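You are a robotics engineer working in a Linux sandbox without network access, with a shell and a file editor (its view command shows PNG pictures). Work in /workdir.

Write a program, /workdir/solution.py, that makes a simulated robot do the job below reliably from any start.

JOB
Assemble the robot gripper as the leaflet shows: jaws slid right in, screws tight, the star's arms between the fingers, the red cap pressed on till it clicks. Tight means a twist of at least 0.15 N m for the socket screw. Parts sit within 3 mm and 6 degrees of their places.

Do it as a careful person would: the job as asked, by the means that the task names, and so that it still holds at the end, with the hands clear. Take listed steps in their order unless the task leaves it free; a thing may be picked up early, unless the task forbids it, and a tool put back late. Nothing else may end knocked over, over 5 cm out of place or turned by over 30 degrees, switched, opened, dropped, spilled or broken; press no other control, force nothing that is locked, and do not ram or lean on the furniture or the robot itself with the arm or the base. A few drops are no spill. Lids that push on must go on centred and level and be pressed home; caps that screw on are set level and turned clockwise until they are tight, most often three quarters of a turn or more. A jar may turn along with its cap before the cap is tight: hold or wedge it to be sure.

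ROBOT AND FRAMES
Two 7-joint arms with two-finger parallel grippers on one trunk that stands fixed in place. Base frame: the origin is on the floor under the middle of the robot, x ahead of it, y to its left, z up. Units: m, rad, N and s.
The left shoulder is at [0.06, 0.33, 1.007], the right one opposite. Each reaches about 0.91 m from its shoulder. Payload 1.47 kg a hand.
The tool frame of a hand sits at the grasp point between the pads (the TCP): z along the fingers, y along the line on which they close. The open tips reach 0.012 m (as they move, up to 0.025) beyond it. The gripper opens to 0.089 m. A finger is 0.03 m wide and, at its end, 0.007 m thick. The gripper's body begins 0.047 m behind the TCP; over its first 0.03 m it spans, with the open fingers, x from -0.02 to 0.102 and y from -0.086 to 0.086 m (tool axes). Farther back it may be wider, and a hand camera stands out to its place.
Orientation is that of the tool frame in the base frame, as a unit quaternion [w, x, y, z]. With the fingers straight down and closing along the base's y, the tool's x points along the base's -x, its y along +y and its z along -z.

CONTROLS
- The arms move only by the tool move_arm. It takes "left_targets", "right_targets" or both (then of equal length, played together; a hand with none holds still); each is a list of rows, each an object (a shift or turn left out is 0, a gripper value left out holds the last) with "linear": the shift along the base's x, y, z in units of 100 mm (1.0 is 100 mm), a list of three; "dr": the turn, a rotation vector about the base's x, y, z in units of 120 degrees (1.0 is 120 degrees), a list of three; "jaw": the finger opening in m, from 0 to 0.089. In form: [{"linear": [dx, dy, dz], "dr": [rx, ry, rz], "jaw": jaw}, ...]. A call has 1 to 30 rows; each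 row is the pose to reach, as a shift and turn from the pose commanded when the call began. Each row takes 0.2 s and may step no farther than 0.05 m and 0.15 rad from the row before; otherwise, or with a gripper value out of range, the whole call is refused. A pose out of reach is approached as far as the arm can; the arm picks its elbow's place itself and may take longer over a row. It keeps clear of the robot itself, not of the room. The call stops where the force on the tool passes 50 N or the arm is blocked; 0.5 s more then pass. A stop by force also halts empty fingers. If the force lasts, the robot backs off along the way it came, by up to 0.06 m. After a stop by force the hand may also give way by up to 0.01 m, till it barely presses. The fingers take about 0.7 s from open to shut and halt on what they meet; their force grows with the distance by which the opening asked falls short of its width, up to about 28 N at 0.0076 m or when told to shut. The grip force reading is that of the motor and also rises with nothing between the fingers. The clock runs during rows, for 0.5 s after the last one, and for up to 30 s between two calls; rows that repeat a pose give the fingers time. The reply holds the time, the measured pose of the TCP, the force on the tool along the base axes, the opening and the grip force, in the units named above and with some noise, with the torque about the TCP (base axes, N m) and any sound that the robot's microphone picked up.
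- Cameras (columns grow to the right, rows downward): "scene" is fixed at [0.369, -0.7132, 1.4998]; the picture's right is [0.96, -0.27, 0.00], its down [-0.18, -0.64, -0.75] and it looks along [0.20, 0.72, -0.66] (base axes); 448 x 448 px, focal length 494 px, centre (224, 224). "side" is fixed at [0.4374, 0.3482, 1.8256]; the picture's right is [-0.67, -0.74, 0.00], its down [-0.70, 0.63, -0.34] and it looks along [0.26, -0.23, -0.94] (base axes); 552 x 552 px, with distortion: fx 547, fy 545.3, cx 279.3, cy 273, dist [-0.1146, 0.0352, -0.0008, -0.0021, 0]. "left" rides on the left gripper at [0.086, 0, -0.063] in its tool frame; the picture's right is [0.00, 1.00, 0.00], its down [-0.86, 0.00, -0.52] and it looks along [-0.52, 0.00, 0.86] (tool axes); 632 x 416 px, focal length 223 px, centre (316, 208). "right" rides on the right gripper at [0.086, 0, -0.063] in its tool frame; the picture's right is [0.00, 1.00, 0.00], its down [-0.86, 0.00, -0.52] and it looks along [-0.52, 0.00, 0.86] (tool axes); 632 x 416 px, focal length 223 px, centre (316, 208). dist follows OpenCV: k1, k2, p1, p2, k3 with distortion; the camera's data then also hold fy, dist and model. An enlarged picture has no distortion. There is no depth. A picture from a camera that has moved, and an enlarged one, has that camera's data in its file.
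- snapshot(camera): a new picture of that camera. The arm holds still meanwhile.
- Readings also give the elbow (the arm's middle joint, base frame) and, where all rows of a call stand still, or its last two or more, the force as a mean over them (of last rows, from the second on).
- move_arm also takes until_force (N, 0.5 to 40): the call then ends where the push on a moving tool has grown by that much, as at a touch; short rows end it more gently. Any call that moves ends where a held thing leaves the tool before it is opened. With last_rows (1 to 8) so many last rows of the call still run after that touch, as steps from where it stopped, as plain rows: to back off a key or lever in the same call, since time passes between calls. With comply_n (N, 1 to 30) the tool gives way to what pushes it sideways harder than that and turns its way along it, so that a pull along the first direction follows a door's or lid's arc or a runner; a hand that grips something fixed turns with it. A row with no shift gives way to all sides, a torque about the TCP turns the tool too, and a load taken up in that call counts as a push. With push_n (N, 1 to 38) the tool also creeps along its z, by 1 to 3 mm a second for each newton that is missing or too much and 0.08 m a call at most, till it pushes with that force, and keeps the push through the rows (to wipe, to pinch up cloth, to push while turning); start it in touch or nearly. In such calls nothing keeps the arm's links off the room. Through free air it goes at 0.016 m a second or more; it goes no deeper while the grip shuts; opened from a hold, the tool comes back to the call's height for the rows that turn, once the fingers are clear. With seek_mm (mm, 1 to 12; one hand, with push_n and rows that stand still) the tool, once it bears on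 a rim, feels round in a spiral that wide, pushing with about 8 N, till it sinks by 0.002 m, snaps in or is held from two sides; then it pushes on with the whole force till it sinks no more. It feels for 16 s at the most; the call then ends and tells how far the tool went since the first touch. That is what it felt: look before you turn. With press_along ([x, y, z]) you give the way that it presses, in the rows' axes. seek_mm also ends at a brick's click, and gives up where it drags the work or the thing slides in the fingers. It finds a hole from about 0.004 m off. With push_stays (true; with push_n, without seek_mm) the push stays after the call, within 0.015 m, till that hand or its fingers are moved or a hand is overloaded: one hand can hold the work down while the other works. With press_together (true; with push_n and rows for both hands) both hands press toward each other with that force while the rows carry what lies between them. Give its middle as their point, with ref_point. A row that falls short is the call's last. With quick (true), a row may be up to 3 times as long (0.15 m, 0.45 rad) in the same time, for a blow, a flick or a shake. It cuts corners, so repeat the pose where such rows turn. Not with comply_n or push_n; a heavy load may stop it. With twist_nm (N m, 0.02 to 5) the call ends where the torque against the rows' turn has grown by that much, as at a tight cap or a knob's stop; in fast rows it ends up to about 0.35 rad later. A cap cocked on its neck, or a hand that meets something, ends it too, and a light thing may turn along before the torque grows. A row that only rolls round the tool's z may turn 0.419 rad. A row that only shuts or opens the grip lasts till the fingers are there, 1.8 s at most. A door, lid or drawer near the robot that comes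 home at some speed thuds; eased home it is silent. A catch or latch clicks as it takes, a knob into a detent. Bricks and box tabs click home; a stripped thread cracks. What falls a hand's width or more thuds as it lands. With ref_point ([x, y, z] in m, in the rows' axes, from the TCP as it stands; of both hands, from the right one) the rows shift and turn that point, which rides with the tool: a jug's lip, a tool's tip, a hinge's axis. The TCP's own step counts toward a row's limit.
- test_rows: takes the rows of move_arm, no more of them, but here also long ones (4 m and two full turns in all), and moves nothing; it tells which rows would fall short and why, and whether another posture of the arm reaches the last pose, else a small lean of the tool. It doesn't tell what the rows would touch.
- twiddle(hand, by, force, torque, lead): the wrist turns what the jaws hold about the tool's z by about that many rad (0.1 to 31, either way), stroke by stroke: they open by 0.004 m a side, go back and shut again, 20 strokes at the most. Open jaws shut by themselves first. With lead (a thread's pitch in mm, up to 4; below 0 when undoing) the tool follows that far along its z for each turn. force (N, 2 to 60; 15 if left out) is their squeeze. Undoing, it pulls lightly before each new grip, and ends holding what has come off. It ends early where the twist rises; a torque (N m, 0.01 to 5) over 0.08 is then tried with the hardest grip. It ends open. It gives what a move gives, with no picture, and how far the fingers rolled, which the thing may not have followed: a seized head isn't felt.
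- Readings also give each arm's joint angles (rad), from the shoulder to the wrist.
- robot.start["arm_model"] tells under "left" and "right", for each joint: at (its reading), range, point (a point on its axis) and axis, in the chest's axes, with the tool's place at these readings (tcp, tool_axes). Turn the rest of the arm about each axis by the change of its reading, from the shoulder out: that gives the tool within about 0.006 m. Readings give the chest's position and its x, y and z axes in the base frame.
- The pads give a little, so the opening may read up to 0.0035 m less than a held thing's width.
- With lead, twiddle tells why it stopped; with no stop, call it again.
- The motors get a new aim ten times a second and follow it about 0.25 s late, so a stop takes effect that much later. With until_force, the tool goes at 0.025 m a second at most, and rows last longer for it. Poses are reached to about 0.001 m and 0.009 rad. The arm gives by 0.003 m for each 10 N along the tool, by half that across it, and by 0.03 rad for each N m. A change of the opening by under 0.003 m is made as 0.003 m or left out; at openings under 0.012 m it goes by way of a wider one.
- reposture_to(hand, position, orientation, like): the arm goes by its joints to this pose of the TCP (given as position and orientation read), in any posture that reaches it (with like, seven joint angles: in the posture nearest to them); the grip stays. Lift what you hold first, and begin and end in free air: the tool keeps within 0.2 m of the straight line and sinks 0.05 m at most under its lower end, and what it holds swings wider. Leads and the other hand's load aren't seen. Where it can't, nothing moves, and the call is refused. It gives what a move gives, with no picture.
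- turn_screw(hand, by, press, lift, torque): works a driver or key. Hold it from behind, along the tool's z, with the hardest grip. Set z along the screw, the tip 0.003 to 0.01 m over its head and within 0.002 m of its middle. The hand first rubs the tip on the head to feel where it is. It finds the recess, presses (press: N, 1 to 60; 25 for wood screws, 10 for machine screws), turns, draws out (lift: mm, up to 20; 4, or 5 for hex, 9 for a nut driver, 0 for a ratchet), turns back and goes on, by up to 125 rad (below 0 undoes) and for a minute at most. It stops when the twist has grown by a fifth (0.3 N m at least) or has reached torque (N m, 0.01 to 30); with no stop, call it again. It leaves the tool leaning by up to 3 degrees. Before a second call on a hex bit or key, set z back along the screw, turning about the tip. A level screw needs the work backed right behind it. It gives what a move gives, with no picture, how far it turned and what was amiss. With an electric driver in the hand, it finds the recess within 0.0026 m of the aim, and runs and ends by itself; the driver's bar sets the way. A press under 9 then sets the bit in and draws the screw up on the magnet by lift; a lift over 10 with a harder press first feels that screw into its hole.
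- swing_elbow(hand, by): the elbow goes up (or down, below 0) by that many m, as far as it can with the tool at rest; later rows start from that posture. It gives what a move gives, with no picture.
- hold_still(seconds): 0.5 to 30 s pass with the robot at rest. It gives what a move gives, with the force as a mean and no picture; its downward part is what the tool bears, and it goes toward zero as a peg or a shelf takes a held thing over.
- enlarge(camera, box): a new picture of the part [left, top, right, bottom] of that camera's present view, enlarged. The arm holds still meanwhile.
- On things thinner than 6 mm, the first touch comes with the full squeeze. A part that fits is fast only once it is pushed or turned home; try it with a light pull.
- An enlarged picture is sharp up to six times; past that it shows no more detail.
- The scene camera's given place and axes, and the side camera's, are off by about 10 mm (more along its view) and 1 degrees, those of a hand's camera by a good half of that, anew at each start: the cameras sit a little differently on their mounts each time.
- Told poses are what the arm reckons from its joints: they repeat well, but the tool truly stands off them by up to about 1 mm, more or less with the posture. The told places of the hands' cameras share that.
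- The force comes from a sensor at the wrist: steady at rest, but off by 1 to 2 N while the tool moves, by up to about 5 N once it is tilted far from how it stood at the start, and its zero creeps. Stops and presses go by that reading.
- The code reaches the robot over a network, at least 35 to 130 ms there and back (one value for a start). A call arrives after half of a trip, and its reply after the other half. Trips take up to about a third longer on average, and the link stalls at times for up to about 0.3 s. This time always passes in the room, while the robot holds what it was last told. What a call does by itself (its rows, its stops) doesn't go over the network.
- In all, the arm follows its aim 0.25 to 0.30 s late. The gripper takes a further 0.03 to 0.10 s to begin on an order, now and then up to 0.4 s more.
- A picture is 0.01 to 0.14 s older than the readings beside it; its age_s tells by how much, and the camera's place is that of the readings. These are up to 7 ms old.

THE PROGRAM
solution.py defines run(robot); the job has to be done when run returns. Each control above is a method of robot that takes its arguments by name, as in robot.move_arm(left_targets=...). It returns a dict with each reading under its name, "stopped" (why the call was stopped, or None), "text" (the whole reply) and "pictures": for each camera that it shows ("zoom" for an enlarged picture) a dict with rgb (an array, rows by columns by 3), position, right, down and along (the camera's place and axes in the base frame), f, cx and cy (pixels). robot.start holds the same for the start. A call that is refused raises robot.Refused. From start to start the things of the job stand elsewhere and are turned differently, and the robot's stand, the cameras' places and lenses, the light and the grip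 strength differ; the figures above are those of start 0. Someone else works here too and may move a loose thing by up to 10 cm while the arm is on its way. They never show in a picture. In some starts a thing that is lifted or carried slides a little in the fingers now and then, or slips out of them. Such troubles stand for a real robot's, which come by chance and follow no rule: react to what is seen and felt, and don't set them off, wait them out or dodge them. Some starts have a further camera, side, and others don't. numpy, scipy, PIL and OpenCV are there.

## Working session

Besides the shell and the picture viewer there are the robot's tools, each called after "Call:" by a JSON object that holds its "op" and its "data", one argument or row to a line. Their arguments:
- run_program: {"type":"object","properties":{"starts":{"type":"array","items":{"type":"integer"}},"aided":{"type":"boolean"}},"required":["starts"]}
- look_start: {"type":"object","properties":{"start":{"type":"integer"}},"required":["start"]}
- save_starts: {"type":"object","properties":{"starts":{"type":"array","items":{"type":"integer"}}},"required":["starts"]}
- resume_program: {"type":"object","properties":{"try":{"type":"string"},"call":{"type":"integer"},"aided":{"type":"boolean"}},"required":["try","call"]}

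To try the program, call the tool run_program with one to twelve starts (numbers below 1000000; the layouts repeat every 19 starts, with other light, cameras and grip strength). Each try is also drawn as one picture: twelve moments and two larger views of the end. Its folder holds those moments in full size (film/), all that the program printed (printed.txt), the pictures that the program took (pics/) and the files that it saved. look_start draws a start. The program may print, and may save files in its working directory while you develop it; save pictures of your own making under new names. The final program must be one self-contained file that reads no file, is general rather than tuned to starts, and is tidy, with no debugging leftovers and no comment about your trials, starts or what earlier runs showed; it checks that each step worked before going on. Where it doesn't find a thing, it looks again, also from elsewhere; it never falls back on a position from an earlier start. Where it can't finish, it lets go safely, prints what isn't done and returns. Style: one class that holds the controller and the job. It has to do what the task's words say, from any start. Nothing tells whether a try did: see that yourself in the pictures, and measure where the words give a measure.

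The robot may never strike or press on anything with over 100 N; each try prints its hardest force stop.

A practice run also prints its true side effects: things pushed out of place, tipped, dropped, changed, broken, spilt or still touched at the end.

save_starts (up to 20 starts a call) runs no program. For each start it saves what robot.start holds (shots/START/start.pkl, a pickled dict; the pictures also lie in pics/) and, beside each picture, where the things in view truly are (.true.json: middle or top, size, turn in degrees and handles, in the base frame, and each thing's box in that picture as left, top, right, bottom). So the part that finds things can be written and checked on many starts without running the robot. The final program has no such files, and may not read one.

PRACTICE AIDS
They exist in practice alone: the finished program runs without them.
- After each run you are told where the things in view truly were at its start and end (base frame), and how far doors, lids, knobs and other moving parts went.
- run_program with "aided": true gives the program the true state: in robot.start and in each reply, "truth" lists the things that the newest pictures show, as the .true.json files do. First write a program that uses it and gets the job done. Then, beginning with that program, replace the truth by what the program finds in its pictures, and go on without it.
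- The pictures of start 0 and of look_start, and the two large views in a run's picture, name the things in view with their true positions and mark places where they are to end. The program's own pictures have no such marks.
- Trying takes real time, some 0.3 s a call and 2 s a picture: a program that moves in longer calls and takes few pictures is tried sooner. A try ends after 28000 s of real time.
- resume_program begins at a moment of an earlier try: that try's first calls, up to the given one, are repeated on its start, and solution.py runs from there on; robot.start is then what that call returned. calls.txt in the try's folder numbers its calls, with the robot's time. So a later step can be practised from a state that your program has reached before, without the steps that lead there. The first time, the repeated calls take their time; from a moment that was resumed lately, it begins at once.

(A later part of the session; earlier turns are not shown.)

```bash
cd /workdir && ls && wc -l src/*.py && cat src/e_motion.py
```

```text
base.py
build.py
cal0.pkl
dev_collect.py
dev_hooks.py
e1.py
fit0.pkl
pics
runs
shots
solution.py
src
start0
t1.py
t2.py
t3.py
t4.py
t5.py
t6.py
t7.py
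tools
truth0.pkl
v
   329 src/a_geom.py
   195 src/b_models.py
   165 src/c_fit.py
   310 src/d_find.py
   278 src/e_motion.py
   175 src/f_survey.py
   195 src/g_handle.py
   340 src/h_job.py
  1987 total


# ---------------------------------------------------------------- the job

STOCK = {"rack": 1, "holder": 1, "key": 1, "star": 1, "piston": 1, "finger": 3, "jaw": 3, "sleeve": 1, "cover": 1,
         "cap": 1, "screw": 3, "dowel": 3}
# In the leaflet's order: what each part sits on, its poses there, and how far (mm) it goes in.
SEATS = {
    "sleeve": ("body", [mm(z=40)], 45),
    "piston": ("body", [mm(z=40)], 45),
    "jaw": ("body", [mm(rz=a) @ mm(38.5, 0, 66) for a in THIRDS], 48),
    "cover": ("piston", [mm(z=45)], 66),
    "dowel": ("jaw", [mm(14.5, 0, 19)], 12),
    "finger": ("jaw", [mm(5.5, 0, 30.9)], 10),
    "screw": ("finger", [mm(-10.5, 0, -0.9)], 14),
    "key": ("holder", [mm(z=4, rz=90)], 45),
    "star": ("piston", [mm(z=88, rz=60)], 23),
    "cap": ("piston", [mm(z=102)], 9),
}
# How much play (mm along and degrees about its own axes) a thing has in its place, and where it may stray to.
PLAY = {
    "holder": (2, 2, 1, 0, 0, 1), "sleeve": (0.5, 0.5, 3, 0, 0, 0), "piston": (0.4, 0.4, 0.3, 0.6, 0.6, 0),
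    "jaw": (1.5, 0.5, 0, 0, 0, 1.5), "cover": (1, 1, 1, 0, 0, 0), "dowel": (0.5, 0.5, 1, 0, 0, 0),
    "finger": (1.5, 1, 0.2, 0, 0, 3), "screw": (1, 1, 1, 0, 0, 0), "key": (1, 1, 2, 1, 1, 4),
    "star": (0.7, 0.7, 1, 0, 0, 4), "cap": (0.5, 0.5, 2, 0, 0, 0),
}
STRAYS = {
    "jaw": [mm(x) for x in range(4, 21, 4)],
    "finger": [mm(x) for x in range(4, 21, 4)] + [mm(9, rz=a) @ mm(-9) for a in (-20, -10, 10, 20)],
    "screw": [mm(z=z) for z in (-4, -2, 2)],
    "star": [mm(rz=a) for a in range(-60, 60, 6)],
    "cap": [mm(z=4), mm(z=8)],
}
SLEEVE_FALL = 27 * MM
SCREW_HEAD = 27.8 * MM
SCREW_LEAD = 1.25 * MM / (2 * np.pi)
SOCKET = 3.8 * MM
KEY_HANDLE = mm(z=114)
KEY_HOVER = 40 * MM
BACKLASH = 7 * DEG
TIGHT = 0.3
HEX = 60 * DEG
MOST_STEPS = 90
MOST_SETBACKS = 14
OVERHEAD = 1.06
OVERHEAD_LEAN = (0, -15 * DEG, 0)


class GripperAssembly:
    """The controller of both arms and the job."""

    def __init__(self, robot):
        self.robot = robot
        self.models = build_models()
        self.grasps = {}
        self.arms = {hand: self.describe_arm(hand) for hand in HANDS}
        self.things = []
        self.clutter = []
        self.misses = []
        self.surveys = 0
        self.stock_known = self.reviewed = False
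        self.body = self.bench = self.survey = self.reply = self.working = None
        self.read(robot.start)
        for arm in self.arms.values():
            arm.sent = arm.tool

    # ------------------------------------------------------------ arms

    def describe_arm(self, hand):
        start = self.robot.start
        chain = start["arm_model"][hand]
        points, axes = np.array(chain["point"]), np.array(chain["axis"])
        forearm = points[4] - points[3]
        side = 1 if hand == "left" else -1
        return Record(
            name=hand, side=side, shoulder=points[0] + start["chest position"],
            upper=norm(points[3] - points[0]), fore=norm(forearm),
            crook=np.arccos(abs(forearm @ axes[4]) / norm(forearm)),
            wrist_offset=norm(np.cross(chain["tcp"] - points[5], axes[6])),
            length=abs((chain["tcp"] - points[5]) @ axes[6]),
            park=tool_pose((0.42, 0.48 * side, OVERHEAD), np.pi, OVERHEAD_LEAN),
            lens=make_view(start["pictures"][hand]), mount_error=np.eye(4), base_error=np.zeros(3),
            bias=np.zeros(3), held=None, grip=None)

    def read(self, reply):
        self.reply = reply
        for hand, arm in self.arms.items():
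            w, x, y, z = reply[f"{hand}_orientation"]
            arm.told = np.array(reply[f"{hand}_position"])
            arm.tool = pose(arm.told + arm.bias, Rotation.from_quat([x, y, z, w]).as_rotvec())
            arm.force = np.array(reply[f"{hand}_ft_force"])
            arm.torque = np.array(reply[f"{hand}_torque"])
            arm.opening = reply[f"{hand}_gripper_width"]
            arm.joints = np.array(reply[f"{hand}_joint angles"])
        return reply

    @staticmethod
    def posture(arm, tools):
        """The elbow-up posture for tool poses: its spare reach, wrist bend, wrist roll and first joints."""
        along = tools[..., :3, 2]
        flange = tools[..., :3, 3] - arm.length * along - arm.shoulder
        forearm = flange / norm(flange)[..., None]
        for _ in range(4):
            outward = forearm - (forearm * along).sum(-1, keepdims=True) * along
            outward /= norm(outward)[..., None] + 1e-9
            wrist = flange - arm.wrist_offset * outward
            span = np.clip(norm(wrist), 0.1, arm.upper + arm.fore - 1e-6)
            rise = np.arcsin(wrist[..., 2] / norm(wrist))
            lift = rise + np.arccos((arm.upper ** 2 + span ** 2 - arm.fore ** 2) / (2 * arm.upper * span))
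            dip = rise - np.arccos((arm.fore ** 2 + span ** 2 - arm.upper ** 2) / (2 * arm.fore * span)) - arm.crook
            bearing = np.arctan2(wrist[..., 1], wrist[..., 0])
            forearm = np.stack([np.cos(dip) * np.cos(bearing), np.cos(dip) * np.sin(bearing), np.sin(dip)], -1)
        return Record(spare=arm.upper + arm.fore - norm(wrist), bearing=bearing, lift=lift, dip=dip,
                      ahead=wrist[..., 0], bend=np.arccos(np.clip((forearm * along).sum(-1), -1, 1)),
                      roll=np.arctan2((outward * tools[..., :3, 1]).sum(-1), (outward * tools[..., :3, 0]).sum(-1)))

    def strain(self, arm, tools):
        """How awkward tool poses are for an arm; infinite where it can't take them."""
        aim = self.posture(arm, tools)
        cost = (0.5 * np.exp((0.007 - aim.spare) / 0.008) + 0.03 * aim.roll ** 2 + np.exp((0.45 - aim.bend) / 0.12)
                + 0.2 * aim.bearing ** 2)
        return np.where((aim.spare > 0.007) & (abs(aim.roll) < 2.75) & (aim.bend > 0.33) & (aim.bend < 1.9)
                        & (aim.ahead > 0.12), cost, np.inf)

    def within_reach(self, arm, tool):
        """The pose, leaned outward as far as it takes to reach it."""
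        outward = (tool[:3, 3] - arm.shoulder) * (1, 1, 0)
        axis = np.cross(outward / norm(outward), UP)
        for _ in range(25):
            if self.posture(arm, tool).spare > 0.006:
                break
            tool = nudged(tool, turn=axis * 2 * DEG)
        return tool

    @staticmethod
    def aim(arm):
        """The pose last commanded; the arm comes to rest some tenths of a millimetre off it."""
        return pose(arm.bias) @ arm.sent

    def path(self, arm, goals, step, turn_step):
        """Poses through the goals, a row apart, turning the way that keeps the wrist inside its range."""
        start = self.aim(arm)
        now = self.posture(arm, start)
        roll = arm.side * arm.joints[6]
        wound = now.bearing + roll + wrap(now.roll - roll)
        poses = []
        for goal in goals:
            then = self.posture(arm, goal)
            (lean, yaw), (last_lean, last_yaw) = lean_and_yaw(start), lean_and_yaw(goal)
            expected = then.bearing + then.roll - wound
            turn = expected + wrap(last_yaw - yaw - expected)
            if abs(wrap(turn)) < 0.15:
                turn = wrap(turn)
            shift = goal[:3, 3] - start[:3, 3]
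            count = int(max(norm(shift) / step, np.hypot(turn, norm(last_lean - lean)) / turn_step)) + 1
            poses += [tool_pose(start[:3, 3] + share * shift, yaw + share * turn, lean + share * (last_lean - lean))
                      for share in np.arange(1, count + 1) / count]
            start, wound = goal, wound + turn
        return poses

    def play(self, arm, poses, jaw=None, **options):
        """Sends poses as rows, in as many calls as it takes. Gives why it stopped, or None."""
        while poses:
            line = [self.aim(arm)]
            while poses and len(line) <= 30 and norm(turn_between(line[0], poses[0])) < 2.9:
                line, poses = line + poses[:1], poses[1:]
            rows = [{"linear": ((row - line[0])[:3, 3] / 0.1).tolist(),
                     "dr": (turn_between(line[0], row) / (120 * DEG)).tolist()} for row in line[1:]]
            if jaw is not None:
                rows[0]["jaw"] = float(np.clip(jaw, 0, 0.089))
            stopped = self.read(self.robot.move_arm(**{f"{arm.name}_targets": rows}, **options))["stopped"]
            if stopped:
                passed = [between(a, b, share) for a, b in zip(line, line[1:]) for share in np.linspace(0, 1, 13)]
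                reached = min(passed, key=lambda each: separation(each, arm.tool))
                line, poses = [reached if "row's line" in stopped else arm.tool], []
            arm.sent = pose(-arm.bias) @ line[-1]
            if arm.held and arm.opening < 3 * MM:
                lost, arm.held = arm.held, None
                raise RuntimeError(f"the {lost.kind} slipped out of the fingers")
        return self.reply["stopped"]

    def move(self, arm, *goals, step=0.045, turn_step=0.135, rest=0, **options):
        poses = self.path(arm, goals, step, turn_step)
        return self.play(arm, poses + poses[-1:] * rest, **options)

    def go(self, arm, *goals, **options):
        """A move that nothing should stop."""
        stopped = self.move(arm, *goals, **options)
        if stopped:
            raise RuntimeError(f"the {arm.name} arm was stopped: {stopped}")

    def arrive(self, arm, *goals, **options):
        """Goes through free air and comes to rest. Where the arm then stands also tells where its aim lies."""
        self.go(arm, *goals, rest=2, **options)
        astray = separation(self.aim(arm), arm.tool) > 2.5 * MM
        if astray: self.note("  astray", self.apart(np.eye(4), self.aim(arm), arm.tool), arm.force, arm.joints) #DEV
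        arm.sent = pose(-arm.bias) @ between(self.aim(arm), arm.tool, 1 if astray else 0.3)
        if astray:
            self.go(arm, goals[-1], rest=2)

    def set_opening(self, arm, opening):
        self.play(arm, [self.aim(arm)], jaw=opening)

    def reposture(self, arm, tool):
        """Takes the arm to a pose by its joints, with the elbow up and the shoulder facing its way."""
        aim = self.posture(arm, tool)
        like = [-arm.side * aim.bearing, 1.39 - aim.lift, 0, aim.lift - aim.dip + 0.18, 0, aim.bend,
                arm.side * aim.roll]
        x, y, z, w = Rotation.from_matrix(tool[:3, :3]).as_quat()
        self.read(self.robot.reposture_to(hand=arm.name, position=(tool[:3, 3] - arm.bias).tolist(),
                                          orientation=[w, x, y, z], like=[float(angle) for angle in like]))
        arm.sent = pose(-arm.bias) @ arm.tool

    def skyline(self):
        """The height over which a hand and its load pass above everything but the leaflet."""
        held = [arm.held for arm in self.arms.values()]
        return 0.028 + max(carry(thing.place, thing.shape.hull)[:, 2].max() for thing in self.things
                           if not any(thing is other for other in held))

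    def aloft(self, arm, tool):
        """The pose, raised till the hand and its load are over the skyline."""
        points = hand_corners(20)
        if arm.held:
            points = np.r_[points, carry(arm.grip, arm.held.shape.hull)]
        for _ in range(2):
            tool = self.within_reach(arm, raised(tool, max(self.skyline() - carry(tool, points)[:, 2].min(), 0)))
        return tool

    def travel(self, arm, goal):
        """Up, across and down to a pose, with the other arm out of the way."""
        if self.working not in (None, arm.name):
            self.park(self.arms[self.working])
        self.working = arm.name
        up, over = self.aloft(arm, self.aim(arm)), self.aloft(arm, goal)
        self.arrive(arm, up, up, over, over, goal)

    def park(self, arm):
        """Takes an arm out of the way, and brings its elbow back up if it has wandered."""
        self.travel(arm, arm.park)
        if abs(arm.joints[2]) > 0.5:
            self.reposture(arm, arm.park)

    # ------------------------------------------------------------ pictures

    def calibrated(self, arm, view):
        """Sets a hand camera's view by the calibration, with the hand's own fingers as screens."""
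        view.tool = pose(arm.base_error) @ view.told @ inv(CAMERA_MOUNT)
        view.camera = view.tool @ CAMERA_MOUNT @ arm.mount_error
        view.screens = [(self.models["fingertip"], view.tool @ place) for place in fingertip_poses(view.opening)]
        return view

    def look(self, arm, points):
        """A picture from the hand's camera, enlarged to the given points."""
        size = arm.lens.size
        spots = np.clip(pixels(arm.lens, carry(inv(arm.tool @ CAMERA_MOUNT @ arm.mount_error), points)), 0, size)
        half = size / 2 * np.clip(((np.ptp(spots, axis=0) + 16) / size).max(), 1 / 6, 0.95)
        middle = np.clip((spots.min(0) + spots.max(0)) / 2, half, size - half)
        frame = np.round(np.r_[middle - half, middle + half]).astype(int).tolist()
        view = make_view(self.robot.enlarge(camera=arm.name, box=frame)["pictures"]["zoom"])
        view.opening = arm.opening
        arm.tool = self.calibrated(arm, view).tool
        arm.bias = view.tool[:3, 3] - arm.told
        return view

    def look_down(self, arm, x, y):
        """A wide view of the bench from high above a spot."""
        tool = self.within_reach(arm, tool_pose((np.clip(x - 0.04, 0.36, 0.76), y, OVERHEAD), np.pi, OVERHEAD_LEAN))
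        if self.things:
            self.travel(arm, tool)
        else:
            self.go(arm, tool, rest=1)
        return self.look(arm, carry(arm.tool @ CAMERA_MOUNT, np.array([[-0.9, -0.9, 1], [0.9, 0.25, 1]])))

    def shift_frame(self, arm, shift, views=()):
        """Corrects where the hand is taken to be: the arm's own reckoning errs a little with its posture."""
        arm.base_error, arm.bias, arm.tool = arm.base_error + shift, arm.bias + shift, pose(shift) @ arm.tool
        for view in views:
            self.calibrated(arm, view)
```

```bash
cd /workdir && cat src/f_survey.py
```

```text
    # ------------------------------------------------------------ finding things

    def scene(self, *but):
        """All known things but the given ones, as (model, pose). A held thing's place is where it was taken from."""
        held = {id(arm.held): arm.tool @ arm.grip for arm in self.arms.values() if arm.held}
        return self.clutter + [(thing.shape, held.get(id(thing), thing.place)) for thing in self.things
                               if not any(thing is other for other in but)]

    def each(self, kind, fitted=None):
        return [thing for thing in self.things if thing.kind == kind and fitted in (None, thing.fitted)]

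    def add(self, kind, place):
        self.things.append(Record(kind=kind, shape=self.models[kind], place=place, fitted=kind == "body", seat=None,
                                  tight=False))
        return self.things[-1]

    def find_body(self):
        arm = self.arms["left"]
        self.working = arm.name
        for x, y in ((0.58, 0.1), (0.45, 0.0), (0.72, 0.0), (0.55, -0.15), (0.55, 0.3)):
            place, match = spot_body(self.look_down(arm, x, y), self.models["body"])
            self.note("body", place[:3, 3], match) #DEV
            if match > 0.45:
                self.body = self.add("body", place)
                return
        raise RuntimeError("the gripper's body is not to be seen")

    def calibrate(self):
        """Each camera looks at its own fingertips and, from all round, at the body."""
        around = carry(self.body.place, np.array([(x, y, z) for x, y in arc(0.07, 0, 360) for z in (0.04, 0.085)]))
        seen = []
        for arm in self.arms.values():
            for start in (4.3, 4.0, 4.6):
                views = []
                for yaw in start - 1.4 * np.arange(4):
                    tool = tool_pose(self.body.place[:3, 3] + UP * 0.19, yaw * arm.side)
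                    self.travel(arm, self.within_reach(arm, tool))
                    views.append(self.look(arm, around))
                    if len(views) == 2:
                        tips = [self.look(arm, carry(arm.tool, grid([-15, 15], [-28, 28], [-22, 26]) * MM))]
                        tips[0].screens = []
                arm.mount_error, place, match = fit_mount(tips, views, self.models["fingertip"], self.body.shape,
                                                          self.body.place)
                self.note("mount", arm.name, arm.mount_error[:3, 3] / MM, place[:3, 3], match) #DEV
                if match.min() > 0.45:
                    break
                arm.mount_error = np.eye(4)
            else:
                raise RuntimeError(f"the {arm.name} camera could not be calibrated")
            seen.append(place)
        self.body.place = nudged(seen[0], (seen[1] - seen[0])[:3, 3] / 2, turn_between(*seen) / 2)
        self.bench = self.body.place[2, 3]
        for arm, place in zip(self.arms.values(), seen):
            self.shift_frame(arm, (self.body.place - place)[:3, 3])

    def take_stock(self):
        """Looks over the whole bench, each time from other spots, and finds anew all that isn't fitted."""
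        middle, views = self.body.place[:3, 3], []
        offset = (0, 0.04, -0.04, 0.08, -0.08)[self.surveys % 5]
        self.surveys += 1
        for arm in sorted(self.arms.values(), key=lambda arm: arm.name != self.working):
            spots = [(-0.02, 0.05), (0.17, 0.13), (0.0, 0.27), (-0.17, 0.14), (-0.15, 0.42), (0.15, 0.42)]
            for x, y in spots if arm.name == self.working else spots[::-1]:
                views.append(self.look_down(arm, middle[0] + x + offset, middle[1] + arm.side * (y + offset)))
        self.things = [thing for thing in self.things if thing.fitted or thing.kind in ("rack", "holder")]
        self.clutter = []
        self.survey = survey_of(views, middle - (0.36, 0.75, 0), (0.78, 1.5, 0.17), self.scene())
        self.clutter = self.survey.stands
        for kind, count in STOCK.items():
            missing = count - len(self.each(kind))
            misses = [thing.place for thing in self.misses if thing.kind == kind]
            for match, place in find_things(self.survey, self.models[kind], missing, self.scene(), misses):
                self.note("found", kind, match, place[:3, 3], place[2, 2]) #DEV
                explain(self.survey, self.add(kind, place).shape, place)
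        self.clutter = self.clutter + strangers(self.survey)

    def free_spots(self, thing):
        """Bare places on the bench with room around them: one for both arms and one for each."""
        bare = ndimage.binary_erosion(self.survey.bare, iterations=12)
        points = self.survey.corner + np.argwhere(bare[::3, ::3, None]) * 3 * CELL
        room = clearance(self.scene(thing), points + UP * 0.02, 0.12)
        far = np.array([norm((points - arm.shoulder - (0.47, 0, 0))[:, :2]) for arm in self.arms.values()])
        both = norm(points[:, :2] - (0.5, 0))
        return [points[np.argmax(np.log(np.maximum(room - 0.03, 1e-6)) - 25 * away ** 2)] for away in (both, *far)]

    # ------------------------------------------------------------ planning grasps

    def room(self, obstacles, points):
        return np.minimum(clearance(obstacles, points, 10 * MM), points[:, 2] - self.bench)

    @staticmethod
    def crowding(there, higher):
        """The cost of having so little room at the grasp and just above it."""
        cost = np.exp(-np.maximum(there, 0) / (1.2 * MM)) + 1.5 * np.exp(-np.maximum(higher, 0) / (2.5 * MM))
        return np.where(np.minimum(there, higher) > 0.6 * MM, cost, np.inf)

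    def rough_costs(self, grasps, places, obstacles, gap):
        """By arm, grasp and place: the strain of holding a thing so. By grasp and place: its least crowding."""
        tools = np.array(places) @ np.array([grasp.tool for grasp in grasps])[:, None]
        lean = np.arccos(np.clip(-tools[..., 2, 2], -1, 1))
        fair = lean < 53 * DEG
        lifted = tools[fair]
        lifted[:, 2, 3] = self.skyline() + 0.05
        strain = np.full((2, *lean.shape), np.inf)
        for costs, arm in zip(strain, self.arms.values()):
            costs[fair] = np.maximum(self.strain(arm, tools[fair]), self.strain(arm, lifted)) + lean[fair] ** 2
        crowding = np.full(lean.shape, np.inf)
        openings = np.array([round((grasp.width + 2 * gap) / MM) for grasp in grasps])
        for opening in np.unique(openings):
            chosen = np.isfinite(strain.min(0)) & (openings == opening)[:, None]
            corners = hand_corners(int(opening))
            points = (corners @ tools[chosen][:, :3, :3].swapaxes(1, 2) + tools[chosen][:, None, :3, 3]).reshape(-1, 3)
            crowding[chosen] = self.crowding(*(self.room(obstacles, points + UP * height).reshape(-1, len(corners)).min(1)
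                                               for height in (0, 6 * MM)))
        return strain, crowding

    def exact_crowding(self, grasp, place, obstacles, gap):
        """The crowding of the whole hand, on its way in along the fingers and on its way up."""
        points, margins = hand_points(round((grasp.width + 2 * gap) / MM))
        tool = place @ grasp.tool
        before = tool @ pose(-UP * (grasp.depth + 0.01))
        way = [raised(tool, height * MM) for height in (0, 6, 25, 55, 90)] + [before, raised(before, 0.04)]
        room = self.room(obstacles, np.concatenate([carry(each, points) for each in way]))
        room = (room.reshape(len(way), -1) - margins).min(1)
        return self.crowding(room[0], room[1:].min())

    def plan(self, thing, seats, arm=None):
        """Chooses the arm, the grasp and where to take a thing: to one of its seats or, if no grasp serves
        both ends, to a place on the bench from which one does."""
        shape, obstacles = thing.shape, self.scene(thing)
        if thing.kind not in self.grasps:
            self.grasps[thing.kind] = grasps_of(shape, GRIP_FACES[thing.kind])
        grasps, arms = self.grasps[thing.kind], list(self.arms.values())
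        holds = np.array([grasp.cost for grasp in grasps])
        starts = alike(shape, thing.place)
        ends = [(seat, place) for seat in seats for place in alike(shape, self.release_place(seat))]
        ends = ends or [(None, thing.place)]
        end_strain, end_crowding = self.rough_costs(grasps, [place for _, place in ends], obstacles, 2.5 * MM)
        best = Record(cost=np.inf)
        for gap, by_stages in ((5 * MM, False), (2.5 * MM, False), (4 * MM, True), (2 * MM, False)):
            if by_stages:
                stops = [pose(spot) @ place for spot in self.free_spots(thing) for rest in shape.rests
                         for place in spun(rest.place, 12, np.zeros(3)) if rest.steady]
                strain, crowding = self.rough_costs(grasps, stops, obstacles, 5 * MM)
                direct = onward = (end_strain + end_crowding).min(2)
                for _ in range(3):
                    later = (strain + crowding + (holds + onward)[..., None]).min((0, 1)) + 1
                    onward = np.minimum(direct, (strain + crowding + later).min(2))
                ends = ends + [(None, place) for place in stops]
                end_strain, end_crowding = np.dstack([end_strain, strain + later]), np.hstack([end_crowding, crowding])
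            strain, crowding = self.rough_costs(grasps, starts, obstacles, gap)
            extra = holds + 1.5 * MM / gap + np.array([[0.5 * (arm is not None and each is not arm)] for each in arms])
            exact = set()
            while len(exact) < 1200:
                costs = extra + (strain + crowding).min(2) + (end_strain + end_crowding).min(2)
                a, g = np.unravel_index(costs.argmin(), costs.shape)
                s, e = (strain[a, g] + crowding[g]).argmin(), (end_strain[a, g] + end_crowding[g]).argmin()
                if costs[a, g] >= best.cost - 0.15:
                    break
                crowding[g, s] = self.exact_crowding(grasps[g], starts[s], obstacles, gap)
                if np.isfinite(crowding[g, s]):
                    end_crowding[g, e] = self.exact_crowding(grasps[g], ends[e][1], obstacles, 2.5 * MM)
                exact.add((a, g, s, e))
                cost = extra[a, g] + strain[a, g, s] + crowding[g, s] + end_strain[a, g, e] + end_crowding[g, e]
                if cost < best.cost:
                    best = Record(cost=cost, arm=arms[a], grasp=grasps[g], gap=gap, start=starts[s],
                                  seat=ends[e][0], end=ends[e][1])
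            self.note("  plan pass", gap, len(grasps), len(exact), best.cost) #DEV
            if best.cost < 6:
                break
        if np.isinf(best.cost):
            raise RuntimeError(f"there is no way to take hold of the {thing.kind}")
        best.likeness = inv(best.end) @ (self.release_place(best.seat) if best.seat else best.end)
        return best
```

```bash
cd /workdir && cat src/g_handle.py
```

```text
    # ------------------------------------------------------------ measuring things

    def look_at(self, arm, shape, place, margin=0.01):
        return self.look(arm, carry(place, grid(*zip(shape.low - margin, shape.high + margin))))

    def viewpoint(self, arm, point, yaw, aside):
        """A handy pose over the skyline, near the given yaw, from which the camera looks down on a point."""
        choices = []
        for turn in np.arange(-6, 6) * 30 * DEG:
            tool = self.aloft(arm, tool_pose(point, yaw + turn))
            for _ in range(3):
                camera = tool @ CAMERA_MOUNT
                ray = camera[:3, :3] @ (aside, -0.45, 1)
                miss = point - camera[:3, 3] - ray * (point[2] - camera[2, 3]) / min(ray[2], -0.3)
                tool = self.aloft(arm, tool_pose(tool[:3, 3] + miss * (1, 1, 0), yaw + turn))
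            choices.append((self.strain(arm, tool) + 0.3 * abs(turn) + 8 * (1 + tool[2, 2]), tool))
        return min(choices, key=lambda choice: choice[0])[1]

    def inspect(self, arm, thing, yaw):
        """Measures a loose thing from two sides. Fails if it isn't where it was."""
        shape, others = thing.shape, self.scene(thing)
        middle, views = carry(thing.place, shape.middle), []
        for aside in (-0.3, 0.3):
            self.travel(arm, self.viewpoint(arm, middle, yaw, aside))
            yaw = lean_and_yaw(arm.tool)[1]
            views.append(self.look_at(arm, shape, thing.place, 0.012))
        coarse = [shrunk(view, 260 / view.f) for view in views]
        turns = [nudged(place, turn=UP * angle * DEG, pivot=middle) for angle in (-8, 0, 8)
                 for place in spun(thing.place, 2, middle)]
        start = best_match(coarse, shape, turns, square(7.5 * MM, 1.5 * MM))[1]
        place, match = best_of(fit_place(views, shape, each, (2, 2, 3, 0, 0, 4), (1.5, 0.7, 0.3), others)
                               for each in (start, thing.place))
        leaning, better = fit_place(views, shape, place, (2, 2, 3, 8, 8, 4), (2, 1, 0.5, 0.3), others, pose(middle))
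        self.note("  inspect", thing.kind, (place - thing.place)[:3, 3] / MM, match, better, norm(turn_between(place, leaning)) / DEG) #DEV
        if match < 0.5 and better > match + 0.1:
            place, match = leaning, better
        self.show(views, shape, place) #DEV
        if match < 0.3:
            self.misses.append(thing)
            raise RuntimeError(f"the {thing.kind} is not where it was")
        thing.place = place
        sunk = self.bench - carry(place, shape.hull)[:, 2].min()
        if abs(sunk) < 2.2 * MM and thing.kind not in ("screw", "key"):
            thing.place = raised(place, sunk)
            self.shift_frame(arm, UP * sunk)

    def measure_grip(self, arm):
        """Measures how the held thing sits in the fingers; it may have slid or swung between them."""
        shape, expected = arm.held.shape, arm.tool @ arm.grip
        if arm.held.kind == "key":
            self.measure_key(arm, self.look(arm, carry(expected, square(0.018, 0.018))))
            return
        view = self.look_at(arm, shape, expected)
        pads, others = arm.tool @ pose(UP * (tip_reach(arm.opening) - 4 * MM)), self.scene(arm.held)
        place, match = fit_place([view], shape, expected, (0.5, 0.4, 0.25, 0.7, 2, 0.7), (1, 0.5, 0.25), others, pads)
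        first = match #DEV
        if match < 0.6:
            coarse = shrunk(view, 200 / view.f)
            slides = grid(np.arange(-12, 12.1, 0.8), [0], np.arange(-8, 20, 0.8)) * MM @ arm.tool[:3, :3].T
            starts = [best_match([coarse], shape, [pads @ mm(ry=pitch) @ inv(pads) @ expected], slides)
                      for pitch in (0, -6, 6, -12, 12, -20, 20, -30, 30)]
            for _, start in starts[:1] + sorted(starts[1:], key=lambda each: -each[0])[:2]:
                slid, better = fit_place([view], shape, start, (2, 0.4, 2, 0.7, 3, 0.7), (1, 0.5, 0.25), others, pads)
                if better > match + 0.08:
                    place, match = slid, better
        self.note("  grip", self.apart(pads, expected, place), first, match, arm.opening) #DEV
        self.show([view], shape, place) #DEV
        if match < 0.25:
            raise RuntimeError(f"the {arm.held.kind} sits askew in the fingers")
        arm.grip = inv(arm.tool) @ place

    def take_bearings(self, arm):
        """A view of the assembly, by which the hand's place is set right."""
        view = self.look(arm, carry(self.body.place, np.array([(x, y, z) for x, y in arc(0.064, 0, 360)
                                                                for z in (0.07, 0.125)] + [UP * 0.16])))
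        place, match = fit_place([view], self.body.shape, self.body.place, (1.5, 1.5, 1.5, 0, 0, 0),
                                 (1.5, 0.7, 0.3, 0.2), self.scene(self.body))
        self.note("  bearings", (self.body.place - place)[:3, 3] / MM, match, arm.base_error / MM) #DEV
        if match > 0.35:
            self.shift_frame(arm, (self.body.place - place)[:3, 3], [view])
        return view

    def locate(self, views, thing, wide=False):
        """Measures a fitted thing, which has some play on its seat. Gives the match."""
        others = self.scene(thing, *[arm.held for arm in self.arms.values()])
        starts = [thing.place]
        if wide:
            starts += [thing.place @ stray for stray in STRAYS.get(thing.kind, ())]
        fits = [fit_place(views, thing.shape, start, PLAY[thing.kind], (1.5, 0.7, 0.3), others, start)
                for start in starts]
        place, match = max(fits, key=lambda result: result[1] + 0.08 * (result is fits[0]))
        self.note("  locate", thing.kind, self.apart(thing.place, thing.place, place), match, self.truth(thing.kind, place)) #DEV
        self.show(views, thing.shape, place, others) #DEV
        if match > 0.35:
            self.displace(thing, place @ inv(thing.place))
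        return match

    def displace(self, thing, motion):
        """Notes that a thing has moved, and with it all that sits on it."""
        thing.place = rigid(motion @ thing.place)
        for other in self.things:
            if other.seat and other.seat.host is thing and other.kind != "cover":
                self.displace(other, motion)

    # ------------------------------------------------------------ handling things

    def take(self, thing, plan):
        """Closes the fingers on a thing, after a last look from just above it."""
        arm, grasp = plan.arm, plan.grasp
        back = pose(-UP * (grasp.depth + 0.01))
        self.set_opening(arm, grasp.width + 2 * plan.gap)
        self.travel(arm, plan.start @ grasp.tool @ back)
        view = self.look_at(arm, thing.shape, thing.place)
        start, match = fit_place([view], thing.shape, plan.start, (0.4, 0.4, 0.4, 0, 0, 1), (1, 0.5, 0.25),
                                 self.scene(thing))
        self.note("  before", self.apart(arm.tool, plan.start, start), match) #DEV
        self.show([view], thing.shape, start) #DEV
        if match < 0.25:
            raise RuntimeError(f"the {thing.kind} is not where it was")
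        tool = start @ grasp.tool
        self.go(arm, tool @ back, tool, step=0.005, until_force=5)
        self.set_opening(arm, 0)
        self.note("  closed", arm.opening, grasp.width, arm.force, self.apart(arm.tool, tool, arm.tool)) #DEV
        if not -4.5 * MM < arm.opening - grasp.width < 2 * MM:
            self.set_opening(arm, grasp.width + 2 * plan.gap)
            raise RuntimeError(f"the fingers did not close on the {thing.kind}")
        thing.place = start @ plan.likeness
        arm.held, arm.grip = thing, inv(arm.tool) @ thing.place

    def lift(self, arm):
        self.go(arm, raised(self.aim(arm), 0.02), step=0.007)
        self.go(arm, raised(self.aim(arm), 0.03), step=0.015)

    def let_go(self, arm):
        """Opens the fingers a little and takes them up and off the thing."""
        thing = arm.held
        thing.place, arm.held = arm.tool @ arm.grip, None
        self.set_opening(arm, arm.opening + 5 * MM)
        rise = carry(thing.place, thing.shape.hull)[:, 2].max() + 0.012 - carry(arm.tool, hand_corners(20))[:, 2].min()
        self.arrive(arm, raised(self.aim(arm), rise), step=0.012)

    def shifted_to(self, arm, point):
        """The aim that takes the held thing's foot to a point by a shift alone, which leaves its lean as measured."""
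        return pose(point - (arm.tool @ arm.grip - arm.tool + self.aim(arm))[:3, 3]) @ self.aim(arm)

    def set_down(self, arm, place):
        """Lowers the held thing to a place till it touches, and lets go."""
        self.travel(arm, raised(place, 0.04) @ inv(arm.grip))
        with contextlib.suppress(RuntimeError):
            self.measure_grip(arm)
        tool = place @ inv(arm.grip)
        self.go(arm, raised(tool, 0.025))
        self.move(arm, raised(tool, -1.5 * MM), step=1.5 * MM, until_force=3)
        self.let_go(arm)

    @staticmethod
    def release_place(seat):
        """Where a part is let go: on its seat, but for the sleeve, which the fingers can't follow into the bore."""
        return raised(seat.host.place @ seat.offset, {"sleeve": SLEEVE_FALL, "jaw": 0.5 * MM}.get(seat.kind, 0))

    def insert(self, arm, seat):
        """Slides the held part onto its seat. Where it catches, it backs off, measures and tries a little aside."""
        depth = seat.depth - SLEEVE_FALL * (seat.kind == "sleeve")
        way = -np.eye(3)[0 if seat.kind == "jaw" else 2]

        def place_at(short):
            return self.release_place(seat) @ pose(-way * short)

        def short_by():
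            return -way @ (inv(place_at(0)) @ arm.tool @ arm.grip)[:3, 3]

        self.travel(arm, place_at(depth + 0.016) @ inv(arm.grip))
        for aside in np.array([(0, 0), (0, 0), (1, 0), (-1, 0), (0, 1), (0, -1)]) * 0.9 * MM:
            self.measure_grip(arm)
            view = self.take_bearings(arm) if seat.host.fitted else self.look_at(arm, seat.host.shape, seat.host.place)
            if seat.host is not self.body:
                self.locate([view], seat.host)
            aside = aside[0] * (UP if seat.kind == "jaw" else arm.tool[:3, 0]) + aside[1] * arm.tool[:3, 1]
            self.arrive(arm, place_at(depth + 0.004) @ inv(arm.grip))
            steps = np.r_[np.arange(depth + 0.002, depth - 0.004, -1.2 * MM), np.arange(depth - 0.004, 0.002, -2.5 * MM),
                          1 * MM, 0, 0 if seat.kind == "sleeve" else -1.2 * MM]
            free = arm.force #DEV
            self.play(arm, [self.shifted_to(arm, place_at(short)[:3, 3] + aside * short / depth) for short in steps],
                      until_force=7)
            self.note("  insert", bool(self.reply["stopped"]), self.apart(place_at(0), place_at(0), arm.tool @ arm.grip), arm.force - free, self.sounds()) #DEV
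            if seat.kind == "cap" and short_by() < depth - 1 * MM:
                return
            if short_by() > 2 * MM:
                with contextlib.suppress(RuntimeError):
                    self.measure_grip(arm)
            if short_by() < 2 * MM:
                return
            self.arrive(arm, self.shifted_to(arm, place_at(depth + 0.008)[:3, 3]), step=0.006)
        raise RuntimeError(f"the {seat.kind} does not go in")
```

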